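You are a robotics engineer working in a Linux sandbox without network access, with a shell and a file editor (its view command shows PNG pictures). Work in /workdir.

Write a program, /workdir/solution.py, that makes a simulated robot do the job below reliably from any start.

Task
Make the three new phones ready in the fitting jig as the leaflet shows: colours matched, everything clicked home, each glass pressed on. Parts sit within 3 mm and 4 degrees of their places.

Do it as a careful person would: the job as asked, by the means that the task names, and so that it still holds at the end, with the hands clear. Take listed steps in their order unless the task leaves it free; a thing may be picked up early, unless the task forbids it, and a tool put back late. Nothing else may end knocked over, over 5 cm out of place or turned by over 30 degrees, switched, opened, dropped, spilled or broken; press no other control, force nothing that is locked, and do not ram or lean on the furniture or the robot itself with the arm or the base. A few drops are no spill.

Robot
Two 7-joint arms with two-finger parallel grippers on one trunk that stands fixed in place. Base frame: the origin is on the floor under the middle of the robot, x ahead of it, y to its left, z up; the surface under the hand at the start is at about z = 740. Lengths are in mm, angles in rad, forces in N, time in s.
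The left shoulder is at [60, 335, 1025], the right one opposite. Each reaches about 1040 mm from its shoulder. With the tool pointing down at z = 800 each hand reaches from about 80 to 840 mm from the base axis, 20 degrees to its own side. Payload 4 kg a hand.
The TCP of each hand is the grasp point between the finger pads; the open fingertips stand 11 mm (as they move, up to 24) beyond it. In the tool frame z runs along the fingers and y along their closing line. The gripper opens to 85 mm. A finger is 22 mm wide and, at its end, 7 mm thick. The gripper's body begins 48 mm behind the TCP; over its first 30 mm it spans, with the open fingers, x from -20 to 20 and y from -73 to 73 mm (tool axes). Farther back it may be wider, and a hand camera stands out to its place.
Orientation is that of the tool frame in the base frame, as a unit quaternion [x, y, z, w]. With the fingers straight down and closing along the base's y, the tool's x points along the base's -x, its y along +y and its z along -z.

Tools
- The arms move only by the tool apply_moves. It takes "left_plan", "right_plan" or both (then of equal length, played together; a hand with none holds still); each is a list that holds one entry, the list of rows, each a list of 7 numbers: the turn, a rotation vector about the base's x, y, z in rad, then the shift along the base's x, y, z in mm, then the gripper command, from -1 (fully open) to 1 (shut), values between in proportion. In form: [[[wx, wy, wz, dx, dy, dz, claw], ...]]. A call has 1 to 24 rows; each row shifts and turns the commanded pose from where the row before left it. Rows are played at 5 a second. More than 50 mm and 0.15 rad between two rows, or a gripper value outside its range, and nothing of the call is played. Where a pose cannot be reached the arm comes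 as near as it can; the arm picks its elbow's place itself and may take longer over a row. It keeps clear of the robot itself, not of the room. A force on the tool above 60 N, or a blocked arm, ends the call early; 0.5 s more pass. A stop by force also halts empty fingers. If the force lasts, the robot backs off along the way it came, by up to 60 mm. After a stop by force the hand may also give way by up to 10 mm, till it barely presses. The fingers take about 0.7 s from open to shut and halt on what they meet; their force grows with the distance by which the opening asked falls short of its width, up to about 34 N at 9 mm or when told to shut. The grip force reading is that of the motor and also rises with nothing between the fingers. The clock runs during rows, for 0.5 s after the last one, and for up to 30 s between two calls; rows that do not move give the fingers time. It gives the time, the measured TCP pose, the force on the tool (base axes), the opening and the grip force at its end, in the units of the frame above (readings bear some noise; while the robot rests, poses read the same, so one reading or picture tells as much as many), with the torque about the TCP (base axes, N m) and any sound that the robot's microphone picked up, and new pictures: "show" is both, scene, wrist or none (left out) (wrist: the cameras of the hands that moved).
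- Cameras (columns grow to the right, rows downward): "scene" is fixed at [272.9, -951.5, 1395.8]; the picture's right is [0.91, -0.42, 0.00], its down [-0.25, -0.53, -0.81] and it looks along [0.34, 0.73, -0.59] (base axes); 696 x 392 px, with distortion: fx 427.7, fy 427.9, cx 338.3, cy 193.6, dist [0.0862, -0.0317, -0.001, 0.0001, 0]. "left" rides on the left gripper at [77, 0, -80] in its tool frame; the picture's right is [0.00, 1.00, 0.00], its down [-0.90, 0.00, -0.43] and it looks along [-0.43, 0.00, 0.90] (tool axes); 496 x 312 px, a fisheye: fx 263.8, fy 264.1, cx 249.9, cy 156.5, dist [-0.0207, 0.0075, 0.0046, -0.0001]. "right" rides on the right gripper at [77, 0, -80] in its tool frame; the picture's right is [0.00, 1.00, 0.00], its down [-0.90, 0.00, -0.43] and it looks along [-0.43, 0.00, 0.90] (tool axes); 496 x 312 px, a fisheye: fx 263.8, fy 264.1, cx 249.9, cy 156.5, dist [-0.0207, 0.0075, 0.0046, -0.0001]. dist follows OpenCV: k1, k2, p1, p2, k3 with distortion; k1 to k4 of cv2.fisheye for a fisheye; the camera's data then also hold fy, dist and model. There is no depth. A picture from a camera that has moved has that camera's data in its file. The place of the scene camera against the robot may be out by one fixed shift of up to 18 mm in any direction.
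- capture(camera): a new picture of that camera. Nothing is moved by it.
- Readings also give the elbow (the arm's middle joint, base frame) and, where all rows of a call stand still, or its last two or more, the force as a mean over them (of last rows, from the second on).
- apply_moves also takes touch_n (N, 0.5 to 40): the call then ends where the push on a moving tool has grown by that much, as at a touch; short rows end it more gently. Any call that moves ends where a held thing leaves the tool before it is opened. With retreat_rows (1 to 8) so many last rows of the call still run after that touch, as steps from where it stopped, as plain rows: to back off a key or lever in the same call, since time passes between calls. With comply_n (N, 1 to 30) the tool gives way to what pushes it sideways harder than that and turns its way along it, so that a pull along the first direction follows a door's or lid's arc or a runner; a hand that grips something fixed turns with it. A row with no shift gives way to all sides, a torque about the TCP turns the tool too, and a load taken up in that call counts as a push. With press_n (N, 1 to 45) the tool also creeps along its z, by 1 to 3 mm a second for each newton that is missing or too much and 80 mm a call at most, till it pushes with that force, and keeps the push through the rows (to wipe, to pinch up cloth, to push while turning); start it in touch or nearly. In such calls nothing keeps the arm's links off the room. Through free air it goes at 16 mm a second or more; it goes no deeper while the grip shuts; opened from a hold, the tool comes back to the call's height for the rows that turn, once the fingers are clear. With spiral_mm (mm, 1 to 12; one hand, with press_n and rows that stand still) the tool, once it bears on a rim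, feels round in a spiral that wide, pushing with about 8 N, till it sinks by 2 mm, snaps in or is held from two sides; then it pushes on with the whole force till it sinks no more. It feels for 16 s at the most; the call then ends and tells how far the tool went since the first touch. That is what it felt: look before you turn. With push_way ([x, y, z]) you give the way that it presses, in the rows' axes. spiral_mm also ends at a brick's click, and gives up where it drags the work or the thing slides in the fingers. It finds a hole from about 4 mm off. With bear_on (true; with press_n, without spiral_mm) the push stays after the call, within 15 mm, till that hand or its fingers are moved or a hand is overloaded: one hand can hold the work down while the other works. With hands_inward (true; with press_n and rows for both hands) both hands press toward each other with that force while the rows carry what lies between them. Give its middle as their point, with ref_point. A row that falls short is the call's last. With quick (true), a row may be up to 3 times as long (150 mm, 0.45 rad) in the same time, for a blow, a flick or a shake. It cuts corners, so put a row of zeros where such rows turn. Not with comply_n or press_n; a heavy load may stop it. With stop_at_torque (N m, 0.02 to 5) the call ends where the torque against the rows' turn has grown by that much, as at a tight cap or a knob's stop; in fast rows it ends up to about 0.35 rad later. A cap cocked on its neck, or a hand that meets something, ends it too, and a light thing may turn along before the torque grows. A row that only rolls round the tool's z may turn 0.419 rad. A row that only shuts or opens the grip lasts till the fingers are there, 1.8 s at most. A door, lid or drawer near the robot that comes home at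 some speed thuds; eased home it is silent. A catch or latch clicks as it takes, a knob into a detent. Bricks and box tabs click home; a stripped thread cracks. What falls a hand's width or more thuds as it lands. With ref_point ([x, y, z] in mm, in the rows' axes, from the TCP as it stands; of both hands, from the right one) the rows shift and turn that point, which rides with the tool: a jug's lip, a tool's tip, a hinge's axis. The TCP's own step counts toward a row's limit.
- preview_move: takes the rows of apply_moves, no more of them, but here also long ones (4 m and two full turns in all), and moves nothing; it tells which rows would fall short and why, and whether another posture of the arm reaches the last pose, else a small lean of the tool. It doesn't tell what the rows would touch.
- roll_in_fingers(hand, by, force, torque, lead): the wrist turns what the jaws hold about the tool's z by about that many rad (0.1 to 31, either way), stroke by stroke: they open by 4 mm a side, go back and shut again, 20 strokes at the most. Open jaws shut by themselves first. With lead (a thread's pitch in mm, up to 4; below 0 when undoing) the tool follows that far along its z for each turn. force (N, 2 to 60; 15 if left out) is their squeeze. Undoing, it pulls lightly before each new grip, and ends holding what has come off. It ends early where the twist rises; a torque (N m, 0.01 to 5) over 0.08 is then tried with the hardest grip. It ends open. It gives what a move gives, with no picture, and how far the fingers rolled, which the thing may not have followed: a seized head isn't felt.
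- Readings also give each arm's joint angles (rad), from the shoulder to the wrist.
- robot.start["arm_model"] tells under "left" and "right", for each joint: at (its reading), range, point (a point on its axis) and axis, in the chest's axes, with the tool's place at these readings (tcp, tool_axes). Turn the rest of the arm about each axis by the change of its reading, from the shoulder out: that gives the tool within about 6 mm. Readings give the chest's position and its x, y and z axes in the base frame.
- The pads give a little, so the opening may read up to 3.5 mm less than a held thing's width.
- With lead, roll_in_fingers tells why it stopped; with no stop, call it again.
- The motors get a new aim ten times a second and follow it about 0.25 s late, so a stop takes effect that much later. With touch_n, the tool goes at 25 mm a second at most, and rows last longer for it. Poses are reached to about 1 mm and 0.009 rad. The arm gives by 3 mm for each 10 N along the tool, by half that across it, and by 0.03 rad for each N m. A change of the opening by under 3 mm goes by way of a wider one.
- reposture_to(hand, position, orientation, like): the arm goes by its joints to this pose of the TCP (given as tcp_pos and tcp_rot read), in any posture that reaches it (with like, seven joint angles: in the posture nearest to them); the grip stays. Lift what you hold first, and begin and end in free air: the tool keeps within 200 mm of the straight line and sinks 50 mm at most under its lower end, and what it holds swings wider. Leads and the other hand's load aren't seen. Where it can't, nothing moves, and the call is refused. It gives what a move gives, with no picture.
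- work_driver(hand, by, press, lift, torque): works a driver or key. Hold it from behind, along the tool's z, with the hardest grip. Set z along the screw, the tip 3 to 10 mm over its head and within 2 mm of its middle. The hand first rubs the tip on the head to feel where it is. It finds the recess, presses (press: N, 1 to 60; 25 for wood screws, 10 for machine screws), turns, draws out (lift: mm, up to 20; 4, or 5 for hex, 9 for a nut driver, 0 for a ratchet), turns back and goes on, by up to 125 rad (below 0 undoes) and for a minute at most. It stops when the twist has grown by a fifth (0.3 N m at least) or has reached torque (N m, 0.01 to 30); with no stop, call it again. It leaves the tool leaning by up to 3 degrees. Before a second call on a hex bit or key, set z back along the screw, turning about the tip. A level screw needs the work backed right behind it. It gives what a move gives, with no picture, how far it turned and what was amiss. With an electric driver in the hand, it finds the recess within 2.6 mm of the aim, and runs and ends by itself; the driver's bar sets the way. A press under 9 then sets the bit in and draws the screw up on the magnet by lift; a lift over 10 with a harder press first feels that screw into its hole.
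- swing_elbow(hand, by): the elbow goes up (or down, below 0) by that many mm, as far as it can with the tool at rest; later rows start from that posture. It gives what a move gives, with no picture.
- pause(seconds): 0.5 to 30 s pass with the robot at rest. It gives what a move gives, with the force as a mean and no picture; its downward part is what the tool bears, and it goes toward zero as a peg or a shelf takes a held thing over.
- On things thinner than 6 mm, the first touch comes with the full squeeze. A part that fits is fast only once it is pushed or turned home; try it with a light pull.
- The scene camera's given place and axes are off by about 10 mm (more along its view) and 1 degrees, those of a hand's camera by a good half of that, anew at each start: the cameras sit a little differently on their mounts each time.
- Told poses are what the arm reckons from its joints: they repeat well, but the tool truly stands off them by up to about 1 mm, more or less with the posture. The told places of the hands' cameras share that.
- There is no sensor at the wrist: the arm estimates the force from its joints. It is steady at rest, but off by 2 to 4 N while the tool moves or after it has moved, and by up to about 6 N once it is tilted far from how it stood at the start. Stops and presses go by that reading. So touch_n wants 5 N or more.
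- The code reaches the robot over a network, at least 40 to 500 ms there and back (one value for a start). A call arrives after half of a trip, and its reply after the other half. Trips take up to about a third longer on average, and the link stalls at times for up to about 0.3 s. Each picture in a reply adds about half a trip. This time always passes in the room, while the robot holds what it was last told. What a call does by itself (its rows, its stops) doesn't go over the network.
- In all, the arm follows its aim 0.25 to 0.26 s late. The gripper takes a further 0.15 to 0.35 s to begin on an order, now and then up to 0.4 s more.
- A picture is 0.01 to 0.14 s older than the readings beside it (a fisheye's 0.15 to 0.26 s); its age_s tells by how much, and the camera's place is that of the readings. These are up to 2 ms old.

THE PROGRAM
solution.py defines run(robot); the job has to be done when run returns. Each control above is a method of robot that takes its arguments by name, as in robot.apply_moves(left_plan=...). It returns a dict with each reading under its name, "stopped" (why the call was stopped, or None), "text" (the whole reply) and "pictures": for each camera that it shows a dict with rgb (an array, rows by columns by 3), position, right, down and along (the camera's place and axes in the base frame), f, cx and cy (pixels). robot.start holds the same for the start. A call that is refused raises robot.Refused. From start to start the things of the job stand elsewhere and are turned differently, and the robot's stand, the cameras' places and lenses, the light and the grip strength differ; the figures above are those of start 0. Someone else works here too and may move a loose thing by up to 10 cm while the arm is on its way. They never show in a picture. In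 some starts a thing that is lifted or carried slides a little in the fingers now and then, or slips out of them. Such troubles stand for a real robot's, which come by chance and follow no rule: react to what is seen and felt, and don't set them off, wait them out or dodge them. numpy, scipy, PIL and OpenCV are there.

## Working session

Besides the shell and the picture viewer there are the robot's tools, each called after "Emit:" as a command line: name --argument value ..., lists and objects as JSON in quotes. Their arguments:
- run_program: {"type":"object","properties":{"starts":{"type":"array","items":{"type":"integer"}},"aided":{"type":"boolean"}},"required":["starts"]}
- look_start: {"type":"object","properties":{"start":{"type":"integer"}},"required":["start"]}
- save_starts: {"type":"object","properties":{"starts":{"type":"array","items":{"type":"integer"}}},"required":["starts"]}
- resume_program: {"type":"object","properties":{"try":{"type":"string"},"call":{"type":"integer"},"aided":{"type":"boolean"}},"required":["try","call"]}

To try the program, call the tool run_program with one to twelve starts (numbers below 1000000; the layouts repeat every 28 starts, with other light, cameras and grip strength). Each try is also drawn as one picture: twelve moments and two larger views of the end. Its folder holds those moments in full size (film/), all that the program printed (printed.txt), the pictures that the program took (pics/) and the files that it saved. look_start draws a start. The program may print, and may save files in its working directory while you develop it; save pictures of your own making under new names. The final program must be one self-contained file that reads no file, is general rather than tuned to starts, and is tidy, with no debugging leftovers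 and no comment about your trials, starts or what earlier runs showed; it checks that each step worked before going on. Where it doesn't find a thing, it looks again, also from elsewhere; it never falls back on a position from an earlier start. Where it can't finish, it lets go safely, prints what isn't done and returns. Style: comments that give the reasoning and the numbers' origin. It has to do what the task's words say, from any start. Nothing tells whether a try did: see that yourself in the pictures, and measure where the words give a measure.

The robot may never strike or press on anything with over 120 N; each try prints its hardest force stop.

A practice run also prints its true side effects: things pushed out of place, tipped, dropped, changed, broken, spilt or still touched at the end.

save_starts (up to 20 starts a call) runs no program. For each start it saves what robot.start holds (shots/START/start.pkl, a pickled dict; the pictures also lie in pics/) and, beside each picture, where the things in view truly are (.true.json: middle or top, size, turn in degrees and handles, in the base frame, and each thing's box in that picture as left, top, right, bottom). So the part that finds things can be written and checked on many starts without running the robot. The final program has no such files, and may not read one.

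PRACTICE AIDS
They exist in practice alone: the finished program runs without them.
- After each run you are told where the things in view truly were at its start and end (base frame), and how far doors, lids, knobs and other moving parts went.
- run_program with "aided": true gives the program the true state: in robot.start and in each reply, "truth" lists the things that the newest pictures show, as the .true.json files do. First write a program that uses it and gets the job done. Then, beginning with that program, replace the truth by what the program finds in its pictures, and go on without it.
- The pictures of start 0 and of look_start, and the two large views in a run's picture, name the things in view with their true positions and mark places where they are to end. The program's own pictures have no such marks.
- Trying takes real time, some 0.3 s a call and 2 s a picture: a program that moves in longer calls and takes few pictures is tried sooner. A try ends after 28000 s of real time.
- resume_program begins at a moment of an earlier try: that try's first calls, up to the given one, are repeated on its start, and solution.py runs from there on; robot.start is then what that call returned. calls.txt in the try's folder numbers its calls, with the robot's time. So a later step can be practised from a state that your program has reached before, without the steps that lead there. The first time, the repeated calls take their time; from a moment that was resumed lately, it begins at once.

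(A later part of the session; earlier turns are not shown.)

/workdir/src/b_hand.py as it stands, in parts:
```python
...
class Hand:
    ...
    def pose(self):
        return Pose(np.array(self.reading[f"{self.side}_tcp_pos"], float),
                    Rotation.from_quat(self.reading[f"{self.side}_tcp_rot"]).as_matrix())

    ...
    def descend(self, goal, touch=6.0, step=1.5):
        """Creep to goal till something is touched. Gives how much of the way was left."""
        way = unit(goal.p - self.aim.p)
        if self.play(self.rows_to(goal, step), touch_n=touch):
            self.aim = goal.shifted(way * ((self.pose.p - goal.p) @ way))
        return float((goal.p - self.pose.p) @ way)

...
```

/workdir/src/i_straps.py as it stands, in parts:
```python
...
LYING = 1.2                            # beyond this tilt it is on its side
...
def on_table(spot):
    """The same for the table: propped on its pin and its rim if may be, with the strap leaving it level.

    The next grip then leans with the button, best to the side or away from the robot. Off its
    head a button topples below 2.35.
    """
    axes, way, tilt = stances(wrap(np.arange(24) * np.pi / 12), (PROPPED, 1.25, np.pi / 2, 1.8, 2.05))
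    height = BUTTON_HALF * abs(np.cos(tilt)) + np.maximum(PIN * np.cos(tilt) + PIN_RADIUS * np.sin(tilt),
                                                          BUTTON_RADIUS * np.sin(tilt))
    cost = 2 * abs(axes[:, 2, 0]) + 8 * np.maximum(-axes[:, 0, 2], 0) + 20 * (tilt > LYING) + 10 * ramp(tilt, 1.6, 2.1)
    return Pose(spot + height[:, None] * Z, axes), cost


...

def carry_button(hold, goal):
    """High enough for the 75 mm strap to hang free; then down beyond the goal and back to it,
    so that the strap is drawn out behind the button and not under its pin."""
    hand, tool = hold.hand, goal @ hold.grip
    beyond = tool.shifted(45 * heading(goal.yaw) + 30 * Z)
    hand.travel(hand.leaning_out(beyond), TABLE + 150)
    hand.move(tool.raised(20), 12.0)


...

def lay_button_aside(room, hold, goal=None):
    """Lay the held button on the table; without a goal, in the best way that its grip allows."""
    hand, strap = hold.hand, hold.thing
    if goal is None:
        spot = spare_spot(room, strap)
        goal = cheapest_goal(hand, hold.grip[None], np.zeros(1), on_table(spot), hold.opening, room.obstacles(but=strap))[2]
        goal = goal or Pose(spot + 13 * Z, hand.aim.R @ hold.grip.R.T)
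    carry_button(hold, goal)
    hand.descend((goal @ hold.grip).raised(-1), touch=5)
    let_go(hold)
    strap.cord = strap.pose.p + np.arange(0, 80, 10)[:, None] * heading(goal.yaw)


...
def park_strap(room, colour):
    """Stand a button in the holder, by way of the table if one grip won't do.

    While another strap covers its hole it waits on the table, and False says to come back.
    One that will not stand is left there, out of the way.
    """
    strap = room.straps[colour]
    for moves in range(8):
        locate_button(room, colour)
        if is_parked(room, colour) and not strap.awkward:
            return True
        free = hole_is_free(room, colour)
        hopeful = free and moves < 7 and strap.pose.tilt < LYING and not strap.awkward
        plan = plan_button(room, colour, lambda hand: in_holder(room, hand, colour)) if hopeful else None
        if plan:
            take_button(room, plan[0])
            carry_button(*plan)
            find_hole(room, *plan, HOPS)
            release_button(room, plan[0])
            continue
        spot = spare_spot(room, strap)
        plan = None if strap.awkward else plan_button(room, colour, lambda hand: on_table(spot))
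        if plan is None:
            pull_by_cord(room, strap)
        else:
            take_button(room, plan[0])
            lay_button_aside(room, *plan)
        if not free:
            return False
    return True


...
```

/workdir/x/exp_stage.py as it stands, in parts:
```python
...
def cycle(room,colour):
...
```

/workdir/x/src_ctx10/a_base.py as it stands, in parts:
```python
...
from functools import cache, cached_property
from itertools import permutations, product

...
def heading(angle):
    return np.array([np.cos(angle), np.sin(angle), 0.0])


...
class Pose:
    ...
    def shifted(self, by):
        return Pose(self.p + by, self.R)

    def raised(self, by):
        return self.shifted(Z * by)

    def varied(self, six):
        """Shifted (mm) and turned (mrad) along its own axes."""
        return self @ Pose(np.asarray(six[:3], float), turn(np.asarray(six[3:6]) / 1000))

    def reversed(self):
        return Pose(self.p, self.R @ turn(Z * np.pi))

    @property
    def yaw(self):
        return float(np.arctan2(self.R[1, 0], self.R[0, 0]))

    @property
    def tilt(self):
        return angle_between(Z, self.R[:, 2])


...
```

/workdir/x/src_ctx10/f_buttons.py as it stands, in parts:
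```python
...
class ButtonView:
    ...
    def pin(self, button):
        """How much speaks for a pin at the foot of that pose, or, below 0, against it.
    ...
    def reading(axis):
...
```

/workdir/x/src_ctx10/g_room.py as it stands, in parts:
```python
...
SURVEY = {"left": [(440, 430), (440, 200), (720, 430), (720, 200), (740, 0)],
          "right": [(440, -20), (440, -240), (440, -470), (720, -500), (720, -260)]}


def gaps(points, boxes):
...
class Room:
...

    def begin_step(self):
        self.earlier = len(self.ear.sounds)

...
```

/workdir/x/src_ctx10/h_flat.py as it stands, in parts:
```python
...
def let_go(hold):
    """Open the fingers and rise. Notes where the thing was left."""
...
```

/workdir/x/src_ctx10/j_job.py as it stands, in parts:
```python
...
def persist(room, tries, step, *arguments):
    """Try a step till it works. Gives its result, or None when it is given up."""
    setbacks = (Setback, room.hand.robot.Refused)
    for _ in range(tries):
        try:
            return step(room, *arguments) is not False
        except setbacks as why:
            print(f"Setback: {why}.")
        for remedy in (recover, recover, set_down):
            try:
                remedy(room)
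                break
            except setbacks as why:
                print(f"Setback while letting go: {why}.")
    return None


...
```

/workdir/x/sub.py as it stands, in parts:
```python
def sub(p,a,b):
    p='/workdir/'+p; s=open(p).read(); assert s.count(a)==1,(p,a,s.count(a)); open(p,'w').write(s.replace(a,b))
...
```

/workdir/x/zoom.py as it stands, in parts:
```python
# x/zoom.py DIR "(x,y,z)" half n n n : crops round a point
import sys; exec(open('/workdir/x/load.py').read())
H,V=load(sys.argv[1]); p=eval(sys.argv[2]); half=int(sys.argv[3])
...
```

```bash
cd /workdir && python3 - <<'EOF'
import sys; sys.path.insert(0,'/workdir/x')
from sub import *
sub('src/i_straps.py',"    cost = 2 * abs(axes[:, 2, 0]) + 8 * np.maximum(-axes[:, 0, 2], 0) + 20 * (tilt > LYING)","    cost = 4 * abs(axes[:, 2, 0]) + 2 * np.maximum(-axes[:, 0, 2], 0) + 20 * (tilt > LYING)")
# drape variation
sub('src/i_straps.py','''def carry_button(hold, goal):
    """High enough for the 75 mm strap to hang free; then down beyond the goal and back to it,
    so that the strap is drawn out behind the button and not under its pin."""
    hand, tool = hold.hand, goal @ hold.grip
    beyond = tool.shifted(45 * heading(goal.yaw) + 30 * Z)
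''','''def carry_button(hold, goal, drape=0.0):
    """High enough for the 75 mm strap to hang free; then down beyond the goal and back to it, so
    that the strap is drawn out behind the button, or turned from there by `drape`, and not under its pin."""
    hand, tool = hold.hand, goal @ hold.grip
    beyond = tool.shifted(45 * heading(goal.yaw + drape) + 30 * Z)
''')
sub('src/i_straps.py','''def lay_button_aside(room, hold, goal=None):
    """Lay the held button on the table; without a goal, in the best way that its grip allows."""
''','''def lay_button_aside(room, hold, goal=None, drape=0.0):
    """Lay the held button on the table; without a goal, in the best way that its grip allows."""
''')
sub('src/i_straps.py','''    carry_button(hold, goal)
    hand.descend((goal @ hold.grip).raised(-1), touch=5)
    let_go(hold)
    strap.cord = strap.pose.p + np.arange(0, 80, 10)[:, None] * heading(goal.yaw)
''','''    carry_button(hold, goal, drape)
    hand.descend((goal @ hold.grip).raised(-1), touch=5)
    let_go(hold)
    strap.cord = strap.pose.p + np.arange(0, 80, 10)[:, None] * heading(goal.yaw + drape)
''')
sub('src/i_straps.py','''    While another strap covers its hole it waits on the table, and False says to come back.
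    One that will not stand is left there, out of the way.
    """
    strap = room.straps[colour]
    for moves in range(8):
''','''    A twisted cord pulls a propped button over again, so each time it is draped another way.
    While another strap covers its hole it waits on the table, and False says to come back.
    One that will not stand is left there, out of the way.
    """
    strap, drapes = room.straps[colour], cycle((0, np.pi, np.pi / 2, np.pi, -np.pi / 2))
    for moves_left in reversed(range(2 if room.late else 8)):
''')
sub('src/i_straps.py',"hopeful = free and moves < 7 and strap.pose.tilt","hopeful = free and moves_left and strap.pose.tilt")
sub('src/i_straps.py',"            lay_button_aside(room, *plan)\n","            lay_button_aside(room, *plan, next(drapes) if strap.pose.tilt > LYING else 0.0)\n")
sub('src/a_base.py',"from itertools import permutations, product","from itertools import cycle, permutations, product")
# patience
sub('src/g_room.py','''    def begin_step(self):''','''    @property
    def late(self):
        return self.hand.reading["time"] > PATIENCE

    def begin_step(self):''')
sub('src/g_room.py','''          "right": [(440, -20), (440, -240), (440, -470), (720, -500), (720, -260)]}
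''','''          "right": [(440, -20), (440, -240), (440, -470), (720, -500), (720, -260)]}
PATIENCE = 2400.0                      # s; the job takes about 1000, and after this nothing is tried twice
''')
sub('src/j_job.py','''    for _ in range(tries):
        try:
            return step(room, *arguments) is not False
''','''    for attempt in range(tries):
        if attempt and room.late:
            break
        try:
            return step(room, *arguments) is not False
''')
EOF
sed -n '/^def park_strap/,/^def is_pinned/p' src/i_straps.py; cat src/c_view.py
```

```text
def park_strap(room, colour):
    """Stand a button in the holder, by way of the table if one grip won't do.

    A twisted cord pulls a propped button over again, so each time it is draped another way.
    While another strap covers its hole it waits on the table, and False says to come back.
    One that will not stand is left there, out of the way.
    """
    strap, drapes = room.straps[colour], cycle((0, np.pi, np.pi / 2, np.pi, -np.pi / 2))
    for moves_left in reversed(range(2 if room.late else 8)):
        locate_button(room, colour)
        if is_parked(room, colour) and not strap.awkward:
            return True
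        free = hole_is_free(room, colour)
        hopeful = free and moves_left and strap.pose.tilt < LYING and not strap.awkward
        plan = plan_button(room, colour, lambda hand: in_holder(room, hand, colour)) if hopeful else None
        if plan:
            take_button(room, plan[0])
            carry_button(*plan)
            find_hole(room, *plan, HOPS)
            release_button(room, plan[0])
            continue
        spot = spare_spot(room, strap)
        plan = None if strap.awkward else plan_button(room, colour, lambda hand: on_table(spot))
        if plan is None:
            pull_by_cord(room, strap)
        else:
            take_button(room, plan[0])
            lay_button_aside(room, *plan, next(drapes) if strap.pose.tilt > LYING else 0.0)
        if not free:
            return False
    return True


def is_pinned(room, colour):
# ---------------------------------------------------------------- pictures

# Hue as a direction in the plane of log(red/green) and log(blue/green), with the table's
# colour at the origin: (middle, half the range), read off histograms of the pictures.
HUES = {"pink": (0.55, 0.45), "blue": (2.35, 0.40), "teal": (3.22, 0.26),
        "green": (3.85, 0.36), "orange": (5.7, 0.62)}
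COLOURS = ("pink", "blue", "green")


def sample(image, uv):
    """Bilinear values of an image at pixel positions of any shape."""
    flat = uv.reshape(-1, 2).astype(np.float32)
    padded = np.concatenate([flat, np.zeros((-len(flat) % 512, 2), np.float32)]).reshape(-1, 512, 2)
    values = cv2.remap(image, padded, None, cv2.INTER_LINEAR, borderMode=cv2.BORDER_CONSTANT)
    return values.reshape(-1, *image.shape[2:])[:len(flat)].reshape(uv.shape[:-1] + image.shape[2:])


class View:
    """A hand camera's picture, with the pose and the opening of the hand that took it."""

    def __init__(self, picture, hand):
        self.picture, self.hand = picture, hand
        self.tool, self.opening = hand.pose, hand.width
        u, _, v = np.linalg.svd(np.array([picture[k] for k in ("right", "down", "along")], float).T)
        self.told = Pose(np.array(picture["position"], float), u @ v)
        self.features, self.cameras = {}, {}

    @property
    def camera(self):
        key = self.hand.mount.tobytes()
        if key not in self.cameras:
            self.cameras = {key: self.told.varied(self.hand.mount)}
        return self.cameras[key]

    def project(self, points, camera=None):
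        """Pixels of points, by the fisheye model of OpenCV."""
        q = (camera or self.camera).local(points)
        off_axis = np.hypot(q[..., 0], q[..., 1]) + 1e-9
        theta = np.minimum(np.arctan2(off_axis, q[..., 2]), 1.5)
        lens = self.picture
        scale = theta * np.polyval([*lens["dist"][3::-1], 1.0], theta ** 2) / off_axis
        return q[..., :2] * scale[..., None] * [lens["f"], lens["fy"]] + [lens["cx"], lens["cy"]]

    @cached_property
    def clear(self):
        """1 where the picture shows the room, 0 on its border and on the hand's own fingers."""
        mask = np.zeros(self.picture["rgb"].shape[:2], np.float32)
        mask[3:-3, 3:-3] = 1
        inner, tip = self.opening / 2, tip_reach(self.opening)
        finger = [(12, inner - 1, tip + 1), (12, inner + 9, tip + 1), (12, inner + 17, tip - 10),
                  (14, inner + 20, tip - 40), (12, inner - 1, tip - 40)]
        links = [(18, max(inner - 6, 0), tip - 40), (18, inner + 28, tip - 39), (18, inner + 40, tip - 60),
                 (18, 66, -70), (18, max(inner - 30, 0), -70)]
        for solid, side in product((finger, links), (1, -1)):
            corners = [(x * end, y * side, z) for x, y, z in solid for end in (1, -1)]
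            hull = cv2.convexHull(self.project(self.tool.place(corners)).round().astype(np.int32))
            cv2.fillConvexPoly(mask, hull, 0.0)
        return mask

    @cached_property
    def rgb(self):
        """The picture with the table's colour as (1, 1, 1); the 4 tames the grain in the dark."""
        smooth = cv2.GaussianBlur(self.picture["rgb"].astype(np.float32), (0, 0), 0.6)
        return ((smooth + 4) / (self.hand.white + 4)).astype(np.float32)

    @cached_property
    def chroma(self):
        """Saturation and hue. Shade scales all three channels alike and so changes neither."""
        log = np.log(self.rgb)
        red, blue = log[..., 0] - log[..., 1], log[..., 2] - log[..., 1]
        return np.hypot(red, blue), np.arctan2(blue, red)

    def feature(self, name):
        """An image that is high on things of that colour or of any, on the jig's grey pads, or on
        edges; "light" and "dark" are log brightness."""
        if name not in self.features:
            saturation, hue = self.chroma
            if name in HUES:
                middle, half = HUES[name]
                image = (ramp(saturation, 0.14, 0.34) * ramp(abs(wrap(hue - middle)), half + 0.1, half - 0.1)
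                         * ramp(self.rgb.max(2), 0.15, 0.25))
            elif name == "saturation":
                image = saturation
            elif name == "pad":
                image = 1 - ramp(saturation, 0.2, 0.8)
            elif name == "edges":
                log = cv2.GaussianBlur(np.log(self.rgb), (0, 0), 0.8)
                slope = np.linalg.norm(np.dstack([cv2.Sobel(log, -1, *order) / 8 for order in ((1, 0), (0, 1))]), axis=2)
                image = np.tanh(slope / (4 * np.median(slope[self.clear > 0]) + 0.01))
            else:
                image = np.log(self.rgb.mean(2)) * {"light": 1, "dark": -1}[name]
            self.features[name] = image
        return self.features[name]

    def chart(self, name, points):
        """A feature at points in the room, and whether the camera has a fair view of them."""
        uv, eye = self.project(points), self.camera.p
        steep = flat_distance(points, eye) < 1.6 * (eye[2] - points[..., 2])
        return sample(self.feature(name), uv), steep & (sample(self.clear, uv) > 0.99)

    def table_colour(self):
        """The commonest colour of the picture: a median, drawn to the pixels of like hue."""
        pixels = self.picture["rgb"][self.clear > 0] + 4.0
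        white = np.median(pixels, axis=0)
        for limit in (0.3, 0.15, 0.08):
            white = np.median(pixels[np.ptp(np.log(pixels / white), axis=1) < limit], axis=0)
        return white - 4


class Survey:
    """Several pictures as one: each point is taken from the nearest camera that sees it."""

    def __init__(self, views):
        self.views = views

    def chart(self, name, points):
        values, nearest = np.zeros(points.shape[:-1], np.float32), np.full(points.shape[:-1], np.inf)
        for view, rows in product(self.views, np.array_split(np.arange(len(points)), 1 + points.size // 200000)):
            value, seen = view.chart(name, points[rows])
            distance = np.where(seen, np.linalg.norm(points[rows] - view.camera.p, axis=-1), np.inf)
            values[rows] = np.where(distance < nearest[rows], value, values[rows])
            nearest[rows] = np.minimum(distance, nearest[rows])
        return values, nearest < np.inf

    def view_of(self, point):
        """The picture that shows most of what lies round a point, and the nearest of those."""
        area = level_grid(point, 70, 70, 14.0)
        return max(self.views, key=lambda view: view.chart("light", area)[1].mean()
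                   - np.linalg.norm(view.camera.p - point) / 500)


def level_grid(centre, half_x, half_y, step):
    """Points of a level plane through centre, rows along x and columns along y."""
    xs, ys = np.arange(-half_x, half_x + 1e-6, step), np.arange(-half_y, half_y + 1e-6, step)
    return np.stack(np.broadcast_arrays(xs[:, None], ys[None, :], 0.0), axis=-1) + centre


# ---------------------------------------------------------------- fitting edges

@dataclass
class Edge:
    """Points along an edge of a thing, in its own frame; the normals point outward.

    The feature is high on the inner side, or, with `line`, only on the edge itself.
    """
    feature: str
    points: np.ndarray
    normals: np.ndarray
    tangents: np.ndarray = None        # level edges need none
    line: bool = False
    least: float = 0.25                # the smallest step of the feature that counts

    def __post_init__(self):
        if self.tangents is None:
            self.tangents = np.cross(Z, self.normals)

    def only(self, keep):
        return replace(self, points=self.points[keep], normals=self.normals[keep], tangents=self.tangents[keep])


def wall_edge(feature, points, normals, foot, rim, eye, **more):
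    """An upright wall's silhouette: at its foot where the eye sees the wall, else at its rim."""
    hidden = ((eye - points) * normals).sum(1) < 0
    return Edge(feature, points + np.where(hidden, rim, foot)[:, None] * Z, normals, **more)


def box_edge(feature, low, high, eye, step):
    """A box's silhouette: the edges between a face that the eye sees and one that it doesn't."""
    ends, axes, found = np.array([low, high], float), np.eye(3), []
    for k, p, q in product(range(3), (0, 1), (0, 1)):
        i, j = (k + 1) % 3, (k + 2) % 3
        faces = (2 * p - 1) * axes[i], (2 * q - 1) * axes[j]
        corner = ends[p, i] * axes[i] + ends[q, j] * axes[j]
        if ((eye - corner) @ faces[0] > 0) != ((eye - corner) @ faces[1] > 0):
            found += [(corner + t * axes[k], unit(faces[0] + faces[1]), axes[k])
                      for t in np.arange(ends[0, k] + step, ends[1, k] - step / 2, step)]
    return Edge(feature, *np.array(found).transpose(1, 0, 2))


@dataclass
class Matches:
    """Points of an edge, and where a picture shows it across each of them."""
    view: View
    points: np.ndarray
    target: np.ndarray
    across: np.ndarray
    found: np.ndarray
    visible: np.ndarray

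    def misses(self, pose, camera=None):
        return ((self.view.project(pose.place(self.points), camera) - self.target) * self.across).sum(1)


def match_edge(view, edge, pose, radius):
    """Search the picture across an edge, `radius` pixels each way from where it is expected."""
    uv, ahead, outside = view.project(pose.place([edge.points, edge.points + 0.5 * edge.tangents,
                                                  edge.points + 0.5 * edge.normals]))
    along = unit(ahead - uv)
    across = along[:, ::-1] * [-1, 1]
    across *= np.sign(((outside - uv) * across).sum(1))[:, None]
    steps = np.arange(-radius - 3, radius + 3.1, 0.5)
    spots = (uv[:, None, None] + steps[:, None, None] * across[:, None, None]
             + np.array([-1.0, 0.0, 1.0])[:, None] * along[:, None, None])
    profile = sample(view.feature(edge.feature), spots).mean(2)
    clear = cv2.erode(sample(view.clear, spots[:, :, 1]), np.ones((1, 9))) > 0.99
    if edge.line:
        # Of two clear lines the nearer one wins, not the brighter one.
        rise = profile - np.maximum(np.roll(profile, 4, 1), np.roll(profile, -4, 1))
        strength = np.minimum(rise, 2.5 * edge.least) + 0.2 * edge.least * np.tanh(5 * rise)
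    else:
        rise = np.roll(profile, 3, 1) - np.roll(profile, -3, 1)
        strength = np.minimum(rise, 4 * edge.least) + 0.1 * rise
    score = strength * clear * (abs(steps) <= radius) * (1 - 0.4 * (steps / radius) ** 2)
    rows, best = np.arange(len(uv)), score.argmax(1).clip(6, len(steps) - 7)
    # The features are not linear in the light, so the edge's exact place is taken from the
    # colours themselves: the middle of their change from the inner side to the outer one.
    colours = sample(view.rgb, spots).mean(2)[rows[:, None], best[:, None] + np.arange(-5, 6)]
    if edge.line:
        grey = colours.mean(2)[:, 1:-1]
        weight = np.maximum(grey - np.maximum(grey[:, :1], grey[:, -1:]), 0)
    else:
        change = (colours[:, 2:] - colours[:, :-2]) * unit(colours[:, 8] - colours[:, 2])[:, None]
        weight = np.maximum(change.sum(2), 0) ** 2
    offset = steps[best] + (weight @ np.arange(-2, 2.1, 0.5)) / (weight.sum(1) + 1e-9)
    return Matches(view, edge.points, uv + offset[:, None] * across, across,
                   score[rows, best] > edge.least, clear[:, len(steps) // 2])


def robust_step(misses, spread, start, tolerance):
    """Parameters that make misses(parameters) small, drawn toward zero by their spread."""
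    value, spread = np.array(start, float), np.asarray(spread, float)
    for _ in range(4):
        now = misses(value)
        slopes = np.stack([(misses(value + 0.1 * axis) - now) / 0.1 for axis in np.eye(len(value))], 1)
        weights = 1 / (1 + (now / tolerance) ** 2) ** 2
        normal = slopes.T @ (slopes * weights[:, None]) + np.diag(spread ** -2)
        value -= np.linalg.solve(normal, slopes.T @ (weights * now) + value * spread ** -2)
    return value


def fit_edges(thing, guess, views, spread, radii=(10, 6, 3, 2)):
    """The pose near guess at which a thing's edges lie on those in the pictures, and the share
    of their visible points that do. `spread` tells how far it may be off on each of its axes."""
    change = np.zeros(6)
    for radius in radii:
        now = guess.varied(change)
        matches = [match_edge(view, edge, now, radius) for view in views
                   for edge in thing.edges(now.local(view.camera.p)) if len(edge.points)]

        def misses(six):
            pose = guess.varied(six)
            return np.concatenate([m.misses(pose)[m.found] for m in matches])

        change = robust_step(misses, spread, change, 0.5 * radius)
    visible = sum(m.visible.sum() for m in matches)
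    total = sum(len(m.points) for m in matches)
    return guess.varied(change), (abs(misses(change)) < 1.0).sum() / max(visible, 0.5 * total)
```

```bash
cd /workdir && cat src/d_jig.py src/e_parts.py
```

```text
# ---------------------------------------------------------------- the jig

JIG_TOP = TABLE + 12
JIG_SIZE = (173.0, 305.0)
BAYS = (100.0, 0.0, -100.0)            # their middles along the jig's y
HOLDER_TOP, HOLE_PITCH = TABLE + 10, 85.0


def pad_edge():
    """The straight parts of the three dark pads' edges, clear of the corner brackets."""
    points, normals = rounded_outline(124, 60, 0.1, 3.5)
    free = (abs(points[:, 0]) < 39) | (abs(points[:, 1]) < 15)
    return Edge("pad", np.concatenate([points[free] + y * Y for y in BAYS]),
                np.tile(normals[free], (3, 1)))


def find_jig(view):
    """The jig's rough pose from its teal plate, if the picture shows all of it."""
    step = 2.0
    grid = level_grid([600, 0, JIG_TOP], 300, 450, step)
    teal, seen = view.chart("teal", grid)
    plate = cv2.morphologyEx(((teal > 0.5) & seen).astype(np.uint8), cv2.MORPH_CLOSE, np.ones((5, 5)))
    plate = cv2.morphologyEx(plate, cv2.MORPH_OPEN, np.ones((4, 4)))
    for contour in cv2.findContours(plate, cv2.RETR_EXTERNAL, cv2.CHAIN_APPROX_SIMPLE)[0]:
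        (x, y), sides, degrees = cv2.minAreaRect(contour[..., ::-1].copy())
        if np.allclose(np.sort(sides) * step, JIG_SIZE, rtol=0.12):
            yaw = np.radians(degrees + 90 * (sides[0] > sides[1]))
            return Pose.level(*(grid[0, 0] + step * np.array([x, y, 0])), wrap(2 * yaw) / 2)
    return None


def fit_mount(hand, jig, views):
    """Solve for the camera's mount and the jig's place together.

    Shifted views fix the mount's turn, turned views its shift; the jig's known height
    fixes the rest. Gives the share of the pads' edges that the result explains.
    """
    pads, value = pad_edge(), np.zeros(9)

    def posed(value):
        return jig.varied([*value[6:8], 0, 0, 0, value[8]])

    # The first picture, from high up, gave the jig; it settles before the others join.
    for count, radius in [(1, 8), (1, 4), (99, 16), (99, 12), (99, 8), (99, 5), (99, 3), (99, 2), (99, 2)]:
        matches = [match_edge(view, pads, posed(value), radius) for view in views[:count]]

        def misses(value):
            return np.concatenate([m.misses(posed(value), m.view.told.varied(value[:6]))[m.found]
                                   for m in matches])

        value = robust_step(misses, [4, 4, 8, 8, 8, 8, 10, 10, 30], value, 0.5 * radius)
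        hand.mount = value[:6]
    hand.jig = posed(value)
    return (abs(misses(value)) < 1.0).sum() / max(sum(m.visible.sum() for m in matches), 1)


def calibrate(hand):
    """Find the jig and how the camera sits on this hand. Gives the pictures that it took."""
    for x, y in ((590, -30), (590, 150), (590, -200), (470, 0), (700, 0)):
        hand.travel(hand.view_pose(np.array([x, y, JIG_TOP]), 330), 920)
        views = [hand.look()]
        hand.white = views[0].table_colour()
        jig = find_jig(views[0])
        if jig is None:
            continue
        target = jig.place([0, 30 * hand.sign, 0])
        for yaw, height, aside in ((0, 170, 0.35), (0, 140, -0.2), (1.0, 190, 0), (2.1, 190, 0),
                                   (np.pi, 150, 0.3), (np.pi, 180, -0.3)):
            hand.travel(hand.view_pose(target, height, 0.3, aside, hand.sign * yaw), 800)
            views.append(hand.look())
        if fit_mount(hand, jig, views) > 0.6:
            return views
    raise Setback("the jig was not found")


def mean_chart(views, feature, points):
    """A feature at points of the jig's frame, averaged over the pictures that show them."""
    values, seen = map(np.array, zip(*(view.chart(feature, view.hand.jig.place(points)) for view in views)))
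    return (values * seen).sum(0) / np.maximum(seen.sum(0), 1)


def read_labels(views):
    """Which bay is for which colour, from the coloured labels along the jig's near edge."""
    label = level_grid([-77, 0, 0], 4, 24, 2.0)
    shown = {(colour, y): mean_chart(views, colour, label + y * Y).mean() for colour in COLOURS for y in BAYS}
    order = max(permutations(BAYS), key=lambda ys: sum(shown[pair] for pair in zip(COLOURS, ys)))
    return dict(zip(COLOURS, order))


def find_holder(views):
    """The strap holder's top in the jig's frame: a bar behind it with three dark holes."""
    step = 0.5
    grid = level_grid([150, 0, HOLDER_TOP - JIG_TOP], 55, 180, step)
    dark = mean_chart(views, "dark", grid).astype(np.float32)
    # The holes are 6 across. A cord may hide one, so no single hole counts for too much.
    dots = np.tanh(2 * (cv2.GaussianBlur(dark, (0, 0), 1.5 / step) - cv2.GaussianBlur(dark, (0, 0), 4 / step)))
    best = (0.0, None)
    for yaw in np.arange(-0.15, 0.151, 0.005):
        rows, columns = np.round(HOLE_PITCH / step * heading(yaw + np.pi / 2)[:2]).astype(int)
        score = sum(np.roll(dots, (k * rows, k * columns), (0, 1)) for k in (-1, 0, 1))
        score[:, :columns] = score[:, -columns:] = 0
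        at = np.unravel_index(score.argmax(), score.shape)
        if score[at] > best[0]:
            best = (score[at], Pose.level(*grid[at], yaw))
    if best[0] < 0.9:
        raise Setback("the strap holder was not found")
    return best[1]


def find_leaflet(views, holder):
    """The middle of the leaflet's foot in the jig's frame: the clearest line of its length."""
    step = 2.0
    grid = level_grid([holder.p[0] + 140, 0, TABLE + 4 - JIG_TOP], 120, 400, step)
    edges = mean_chart(views, "edges", grid).astype(np.float32)
    lines = edges - (np.roll(edges, 5, 0) + np.roll(edges, -5, 0)) / 4 - 0.25
    best = (-np.inf, None)
    for yaw in np.arange(-0.2, 0.201, 0.01):
        along = np.arange(-LEAFLET_HALF, LEAFLET_HALF + 1, step)[:, None] / step * heading(yaw + np.pi / 2)[:2]
        kernel = np.zeros((61, len(along) + 10), np.float32)
        kernel[tuple(np.round(along + np.array(kernel.shape) // 2).astype(int).T)] = 1
        score = cv2.filter2D(lines, -1, kernel, borderType=cv2.BORDER_CONSTANT)
        if score.max() > best[0]:
            best = (score.max(), Pose.level(*grid[np.unravel_index(score.argmax(), score.shape)] - [2, 0, 4], yaw))
    return best[1]


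# ---------------------------------------------------------------- the flat parts

# How far a guessed pose may be off along and about its axes, in mm and mrad.
LEVEL = (6, 6, 0.05, 0.5, 0.5, 100)    # lying flat at a known height
LOOSE = (6, 6, 8, 80, 80, 100)
SLID = (4, 0.3, 3, 3, 60, 10)          # between the fingers, it can only slide along the pads
STEP = 2.0                             # mm between the points of a chart that is searched


def rounded_distance(points, length, width, radius):
    """The distance of points from a rounded rectangle's outline, below 0 inside it."""
    q = abs(points[..., :2]) - [length / 2 - radius, width / 2 - radius]
    return np.linalg.norm(np.maximum(q, 0), axis=-1) + np.minimum(q.max(-1), 0) - radius


def likeliest(fits):
    """Of several fits, each a pose and its share of the edges, the best."""
    return max(fits, key=lambda fit: fit[1])


def over_jig(hand, point):
    return (abs(hand.jig.local(point)[:2]) < np.divide(JIG_SIZE, 2)).all()


def mean_at(view, feature, pose, points, mean=np.mean):
    """The feature's mean over those of a thing's points that the picture shows, or nan."""
    value, seen = view.chart(feature, pose.place(points))
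    return mean(value[seen]) if seen.any() else np.nan


def at_height(pose, height, eye):
    """The pose, moved along the line of sight to that height."""
    return Pose(eye + (pose.p - eye) * (height - eye[2]) / (pose.p[2] - eye[2]), pose.R)


def box(pose, x, y, half_x, half_y, top):
    """An obstacle, given in a thing's frame: middle, yaw, half sizes and the top's height."""
    slope = half_x * abs(pose.R[2, 0]) + half_y * abs(pose.R[2, 1])
    middle = pose.place([x, y, top])
    return [middle[0], middle[1], pose.yaw, half_x, half_y, middle[2] + slope]


class Part:
    """A flat part. Its frame lies in the middle of its underside, x along its length.

    size: length, width, height, corner radius. rest: how high its stand holds it over the
    table. seat: how high it lies over the jig's top once it is home. least: the lowest score
    of its pattern that is worth a closer look.
    """
    two_ways = False                   # whether it fits turned end for end
    bites = ((0.0, 1.5, 0.0),)         # grips: where along it, the tips' height over its underside, cost
    slacks = (14.0, 7.0)               # how much wider than it they come down: as a rule, and at least
    squeeze = 0.0                      # the opening asked for; 0 is the hardest grip
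    steepest = 0.28                    # the tool's pitch at which the pads still get a good hold
    rolls = (0.0,)                     # leaning across a low part, the upper finger would miss it
    hover = 16.0                       # how high over its goal it is looked at in the fingers
    snaps, push = True, 16.0           # whether it clicks home, and the force to press it with
    astride = 0.0                      # the opening of the empty fingers as they push on it

    @property
    def width(self):
        return self.size[1]

    def grip(self, spot, height, flip, pitch):
        """The tool's pose in the part's frame; the lower corner of the fingers is at that height."""
        axes = tool_axes(flip, -pitch * Y)
        tips = np.array([spot, 0, height + FINGER_HALF * abs(np.sin(pitch))])
        return Pose(tips - tip_reach(self.width) * axes[:, 2], axes)

    def boxes(self, pose):
        return [box(pose, 0, 0, self.size[0] / 2, self.size[1] / 2, self.size[2])]

    def stand(self, pose):
        """Its share of the stand under it, half a pitch (85) to each side: a plate with two rails."""
        return [box(pose, 0, 0, 55, 42, -7), box(pose, -30, 0, 3, 42, 0), box(pose, 30, 0, 3, 42, 0)]

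    def pattern(self, distance):
        """Where the feature is high and where low, by the distance from the outline."""
        return (distance > -14) & (distance < -1.5), (distance > 1.5) & (distance < 6)

    def spot(self, source, centre, reach, height):
        """Rough poses at that height, each after its score, from a match every 7.5 degrees."""
        grid = level_grid([*centre[:2], height + self.size[2]], *np.add(reach, 76), STEP)
        value, seen = source.chart(self.feature, grid)
        seen = seen.astype(np.float32)
        best, best_yaw = np.zeros(seen.shape), np.zeros(seen.shape)
        patch = level_grid([0, 0, 0], 76, 76, STEP)
        for yaw in np.arange(24) * np.pi / 24 - np.pi / 2:
            distance = rounded_distance(patch @ turn(Z * yaw), *self.size[:2], self.size[3])
            score = 0
            for zone, sign in zip(self.pattern(distance), (1, -1)):
                kernel = (zone / zone.sum()).astype(np.float32)
                cover, total = (cv2.filter2D(image, -1, kernel, borderType=cv2.BORDER_CONSTANT)
                                for image in (seen, value * seen))
                score = score + np.where(cover > 0.7, sign * total / np.maximum(cover, 0.7), -9)
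            best_yaw[score > best] = yaw
            best = np.maximum(best, score)
        found = []
        while best.max() > self.least and len(found) < 12:
            at = np.unravel_index(best.argmax(), best.shape)
            found.append((best[at], Pose.level(*grid[at][:2], height, best_yaw[at])))
            best[flat_distance(grid, grid[at]) < 45] = 0
        return found

    def lying(self, rough, view):
        """Level poses that look like a rough one in the picture, at the heights where it may lie flat."""
        heights = [JIG_TOP + self.seat] if over_jig(view.hand, rough.p) else {TABLE, TABLE + self.rest}
        return [at_height(Pose.level(*rough.p, rough.yaw), height, view.camera.p) for height in heights]

    def slide(self, starts, view):
        """The best fit near one of these poses that keeps its height and its tilt."""
        fits = []
        for x, y in ((0, 0), (5, 0), (-5, 0), (0, 11), (0, -11), (11, 0), (-11, 0)):    # past look-alike edges
            fits += [fit_edges(self, start.varied([x, y, 0, 0, 0, 0]), [view], LEVEL) for start in starts]
            if likeliest(fits)[1] > 0.88:
                break
        return likeliest(fits)

    def fit(self, rough, view):
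        """The exact pose near a rough one, and the share of the edges that bear it out.

        One picture tells height and tilt poorly, so they are freed only on clear evidence.
        """
        level, share = self.slide(self.lying(rough, view), view)
        if share > 0.8:
            return level, share
        free, better = likeliest(fit_edges(self, start, [view], LOOSE) for start in (rough, level))
        return (free, better) if better > share + 0.15 and self.can_lie(free) else (level, share)

    def triangulate(self, pose, views):
        """The same from two pictures, which tell the height to about 2 mm."""
        free, share = likeliest(fit_edges(self, at_height(pose, pose.p[2] + rise, views[0].camera.p), views, LOOSE)
                                for rise in (0, -7, 7, -14, 14))
        level = min(self.lying(free, views[0]), key=lambda start: abs(start.p[2] - free.p[2]))
        level, its_share = fit_edges(self, level, views, LEVEL)
        flat = abs(level.p[2] - free.p[2]) < 2.5 and (free.tilt < 0.05 or its_share > share - 0.15)
        if flat or free.p[2] < TABLE + 3 or its_share > share or not self.can_lie(free):
            return level, its_share
        return free, share

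    def refit(self, pose, view):
        """Bring up to date a pose whose height and tilt are known."""
        return self.slide([pose], view)

    def can_lie(self, pose):
        """Whether it is over the table, with its lowest corner no higher than a finished phone."""
        corners = pose.place(rounded_outline(*self.size[:2], 1.0, 200.0)[0])
        return pose.p[2] > TABLE - 6 and corners[:, 2].min() < TABLE + 28

    def likeness(self, view, pose):
        """How well the thing's shade suits such a part, from 0 to 1; other things have its outline too."""
        return 1.0

    def settle(self, rough, view, unmarked=0.49):
        """As fit, with x toward the part's far end. A thing counts for less without its marks."""
        pose, share = self.fit(rough, view)
        share *= max(np.nan_to_num(self.likeness(view, pose)), 0.3)
        if self.two_ways:
            return pose, share
        ahead, behind = np.nan_to_num([self.mark(view, way) for way in (pose, pose.reversed())])
        return pose if ahead > behind else pose.reversed(), share * (1 if abs(ahead - behind) > 0.25 else unmarked)

    def in_hand(self, expected, view):
        """Where the part truly is between the fingers; None if it isn't seen there."""
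        fits = [fit_edges(self, expected, [view], spread, radii) for spread, radii in
                (((4, 0.3, 0.05, 0.5, 0.5, 5), (6, 4, 3, 2)), (SLID, (6, 4, 3, 2)), (SLID, (20, 12, 7, 4, 3, 2)))]
        pose, share = likeliest((pose, share - 0.08 * k) for k, (pose, share) in enumerate(fits))
        return pose if share > 0.35 else None


class Case(Part):
    """A tray with a gap in each long wall, a camera hole and an eyelet at its far end."""
    size, rest, seat, least = (127.0, 62.0, 7.0, 9.5), 0.0, 0.0, 0.55
    bites, squeeze = ((-27.0, 1.5, 0.0), (27.0, 1.5, 0.0)), 56.0    # beside the gaps, and gently
    snaps, push = False, 8.0                      # it only lies between the bay's brackets
    EYELET = np.array([72.5, 12.0, 6.0])

    def __init__(self, colour):
        self.name, self.feature = f"{colour} case", colour

    def boxes(self, pose):
        return [box(pose, 0, 0, 63.5, 31, 1.5), box(pose, *self.EYELET[:2], 6, 6, 6),
                *(box(pose, 62 * end, 0, 2, 31, 7) for end in (1, -1)),
                *(box(pose, 39 * end, 29.5 * side, 24.5, 2, 7) for end, side in product((1, -1), repeat=2))]

    def edges(self, eye):
        points, normals = rounded_outline(126.5, 61.8, 9.5, 2.5)    # its rim and foot are rounded off
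        whole = (abs(points[:, 0]) > 17) & ((abs(points[:, 0]) < 60) | (abs(points[:, 1]) < 4)
                                            | (points[:, 0] * points[:, 1] < 0))
        return [wall_edge(self.feature, points[whole], normals[whole], 1.3, 6.8, eye)]

    def mark(self, view, pose):
        ring = [self.EYELET - Z + 4.5 * heading(a) for a in np.arange(8) * np.pi / 4]
        hole = [(x, -14, 1) for x in range(32, 46, 2)]
        return np.nanmean([mean_at(view, self.feature, pose, ring),
                           1 - mean_at(view, self.feature, pose, hole), 0.0]) * 1.5


class Phone(Part):
    """Its black face ends 0.8 inside the frame; the home bar is at its near end."""
    name, feature = "phone", "dark"
    size, rest, seat, least = (122.0, 57.0, 8.3, 7.5), 11.0, 1.5, 0.5
    push = 22.0                        # it snaps at about 10 N; the reading may be 5 too high

    def edges(self, eye):
        points, normals = rounded_outline(120.5, 55.3, 7, 2.5)
        return [Edge("dark", points + self.size[2] * Z, normals, least=0.2)]

    def likeness(self, view, pose):
        # Its face has up to 0.3 of the table's brightness, the stand inside a bumper about 0.5.
        face = level_grid([0, 0, self.size[2]], 50, 20, 5.0)
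        return ramp(np.exp(mean_at(view, "light", pose, face, np.median)), 0.5, 0.3)

    def mark(self, view, pose):
        bar = np.array([(-55, y, self.size[2]) for y in range(-5, 6)])
        light = {d: mean_at(view, "light", pose, bar + d * X) for d in (-3.5, -1, 0, 1, 4)}
        return max(light[-1], light[0], light[1]) - max(light[-3.5], light[4])


class Bumper(Part):
    """A white frame, 3.8 wide."""
    name, feature, two_ways = "bumper", "light", True
    size, rest, seat, least = (127.0, 62.0, 5.0, 9.0), 11.0, 7.0, 0.25
    # It is so low that the fingers reach under it where they can; the case's gaps leave room for that.
    bites, squeeze = ((0.0, -2.0, 0.0), (0.0, 0.5, 1.0), (-18.0, 0.5, 2.5), (18.0, 0.5, 2.5)), 56.0
    astride = 52.0                     # a fingertip on each long rail

    def pattern(self, distance):
        return abs(distance + 2) < 2, (abs(distance + 2) > 4.5) & (abs(distance + 2) < 8)

    def edges(self, eye):
        points, normals = rounded_outline(126.7, 61.8, 9, 3.0)
        # Its walls lie in shade, so the bright band ends short of their foot.
        return [wall_edge("light", points, normals, 2.0, 5.0, eye, least=0.12),
                wall_edge("light", points - 3.8 * normals, -normals, 3.5, 4.7, eye, least=0.12)]

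    def likeness(self, view, pose):
        # It is brighter than the table and has no colour, unlike the rim of a case with a phone in it.
        rim = rounded_outline(123, 58, 7.0, 6.0)[0] + self.size[2] * Z
        light, saturation = (mean_at(view, name, pose, rim, np.median) for name in ("light", "saturation"))
        return ramp(np.exp(light), 0.55, 0.9) * ramp(saturation, 0.3, 0.15)


class Glass(Part):
    """Clear but for a pale border; its orange tab is a plate with an upright fin to grip."""
    name, feature, two_ways = "glass", "orange", True
    size, rest, seat = (117.0, 52.0, 19.0, 5.0), 8.0, 9.8
    width, bites, steepest, slacks = 2.0, ((0.0, 4.0, 0.0),), 0.42, (28.0,)
    rolls = (0.0, -0.08, 0.08, -0.16, 0.16, -0.24, 0.24)    # the pads set the fin straight
    hover = 65.0                       # any lower, its border and the bumper's rim run together
    snaps, push, astride = False, 25.0, 24.0      # a fingertip each side of the tab's plate

    class Tab:
        @staticmethod
        def edges(eye):
            plate = box_edge("orange", (-15, -8, 0.7), (15, 8, 1.7), eye, 1.5)
            fin = box_edge("orange", (-15, -1, 1.7), (15, 1, 19), eye, 1.5)
            # Where the one stands before the other, orange meets orange and shows no edge.
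            behind = eye + (fin.points - eye) * ((eye[2] - 1.7) / (eye[2] - fin.points[:, 2]))[:, None]
            share = eye[1] / (eye[1] - plate.points[:, 1] + 1e-6)
            before = eye + (plate.points - eye) * share[:, None]
            return [plate.only((share > 1) | (abs(before[:, 0]) > 16) | (abs(before[:, 2] - 10) > 10)),
                    fin.only((abs(behind[:, 0]) > 16) | (abs(behind[:, 1]) > 9))]

    def boxes(self, pose):
        return [box(pose, 0, 0, 58.5, 26, 1.7), box(pose, 0, 0, 15, 2, 19)]

    def stand(self, pose):
        return [box(pose, 0, 0, 64, 40, 0)]

    def edges(self, eye):
        points, normals = rounded_outline(115.5, 50, 4.5, 3.5)
        return [*self.Tab.edges(eye), Edge("light", points + 0.7 * Z, normals, line=True, least=0.04)]

    def spot(self, source, centre, reach, height):
        grid = level_grid([*centre[:2], height + 4], *reach, 1.0)
        orange, seen = source.chart("orange", grid)
        _, _, stats, middles = cv2.connectedComponentsWithStats(((orange > 0.5) & seen).astype(np.uint8))
        # The plate alone covers 480 square mm, and with the fin seen aslant up to twice that.
        return [(-abs(np.log(area / 650)), Pose.level(*(grid[0, 0] + [row, column, -4])))
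                for area, (column, row) in zip(stats[1:, cv2.CC_STAT_AREA], middles[1:]) if 200 < area < 2000]

    def fit(self, rough, view):
        # The tab first: the border is faint, and the print on the stand looks much like it.
        starts = [rough.varied([0, 0, 0, 0, 0, 1000 * k * np.pi / 6]) for k in range(6)]
        pose, share = likeliest(fit_edges(self.Tab, start, [view], (6, 6, 4, 30, 30, 300), (8, 5, 3, 2)) for start in starts)
        if not over_jig(view.hand, pose.p):            # a bumper's rim looks like the border too
            pose = fit_edges(self, pose, [view], (2, 2, 3, 50, 50, 40), (6, 4, 3, 2))[0]
        # The stand's print fakes up to 5 degrees of pitch; the fingers set a small tilt right.
        if pose.tilt < 0.11:
            level = min(self.lying(pose, view), key=lambda start: abs(start.p[2] - pose.p[2]))
            near = abs(level.p[2] - pose.p[2]) < 2
            pose = fit_edges(self.Tab, level, [view], LEVEL, (3, 2))[0] if near else Pose.level(*pose.p, pose.yaw)
        return pose, share * self.can_lie(pose)

    refit = fit                        # the tab, standing up, shows its height in one picture


def parts_for(colour):
    """What goes into a bay, in the leaflet's order."""
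    return Case(colour), Phone(), Bumper(), Glass()
```

```bash
cd /workdir && cat > build.py <<'EOF'
import sys,glob
files=sorted(glob.glob('/workdir/src/[a-z]_*.py'))+sys.argv[1:]
open('/workdir/solution.py','w').write('\n\n\n'.join(open(f).read().strip('\n') for f in files)+'\n')
EOF
python3 build.py && awk 'length>120 {print FILENAME": "FNR": "length": "$0}' src/*.py; python3 -m pyflakes solution.py 2>&1 | head; wc solution.py
```

```text
src/b_hand.py: 31: 122:                 for x, y, z in ((18, inner + 32, tip - 45), (20, 73, -48), (40, 73, -80), (48, 48, -130), (50, 50, -220))]
src/b_hand.py: 247: 121:                 rows += self.rows_to(pose.shifted(X * min(self.leaflet.p[0] - 120 - pose.p[0], 0)), 45, its_yaw) + [REST]
src/c_view.py: 88: 121:                 slope = np.linalg.norm(np.dstack([cv2.Sobel(log, -1, *order) / 8 for order in ((1, 0), (0, 1))]), axis=2)
src/e_parts.py: 288: 125:         pose, share = likeliest(fit_edges(self.Tab, start, [view], (6, 6, 4, 30, 30, 300), (8, 5, 3, 2)) for start in starts)
src/g_room.py: 223: 126:             if (len(things) < count and share > 0.3 and not self.in_bay(pose, share) and not self.is_other(thing, pose, share)
src/h_flat.py: 216: 124:     return Pose.level(*bumper.p[:2], goal.p[2], bumper.yaw) if share > 0.5 and flat_distance(bumper.p, goal.p) < 4 else goal
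src/i_straps.py: 25: 132:     foot, spin, pitch, along = np.array(list(product((0, 1), spins, np.arange(-14, 15) * 0.13, (-8.5, -6.5, -4, 0, 4, 6.5, 8.5)))).T
src/i_straps.py: 92: 130:     tips = tools.p[..., 2] + tools.R[..., 2, 2] * tip_reach(BUTTON_WIDTH) - abs(tools.R[..., 2, :2]) @ [FINGER_HALF, BUTTON_WIDTH]
src/i_straps.py: 93: 129:     return np.where((lean < most) & (tips > buttons.p[..., 2] - BUTTON_HALF - 2), (lean / 0.4) ** 2, np.inf) + hand.strain(tools)
src/i_straps.py: 254: 122:     hold.opening = next((wide for wide in (56.0, 44.0) if hindrance(hand, hand.pose, wide, boxes) < np.inf), hold.opening)
src/i_straps.py: 328: 124:         goal = cheapest_goal(hand, hold.grip[None], np.zeros(1), on_table(spot), hold.opening, room.obstacles(but=strap))[2]
src/j_job.py: 56: 125:                 not hole_is_free(room, colour), flat_distance(room.straps[colour].cord, room.hole(room.hand, colour)).min()))
python3.13: No module named pyflakes
  2464  15425 118813 solution.py
```

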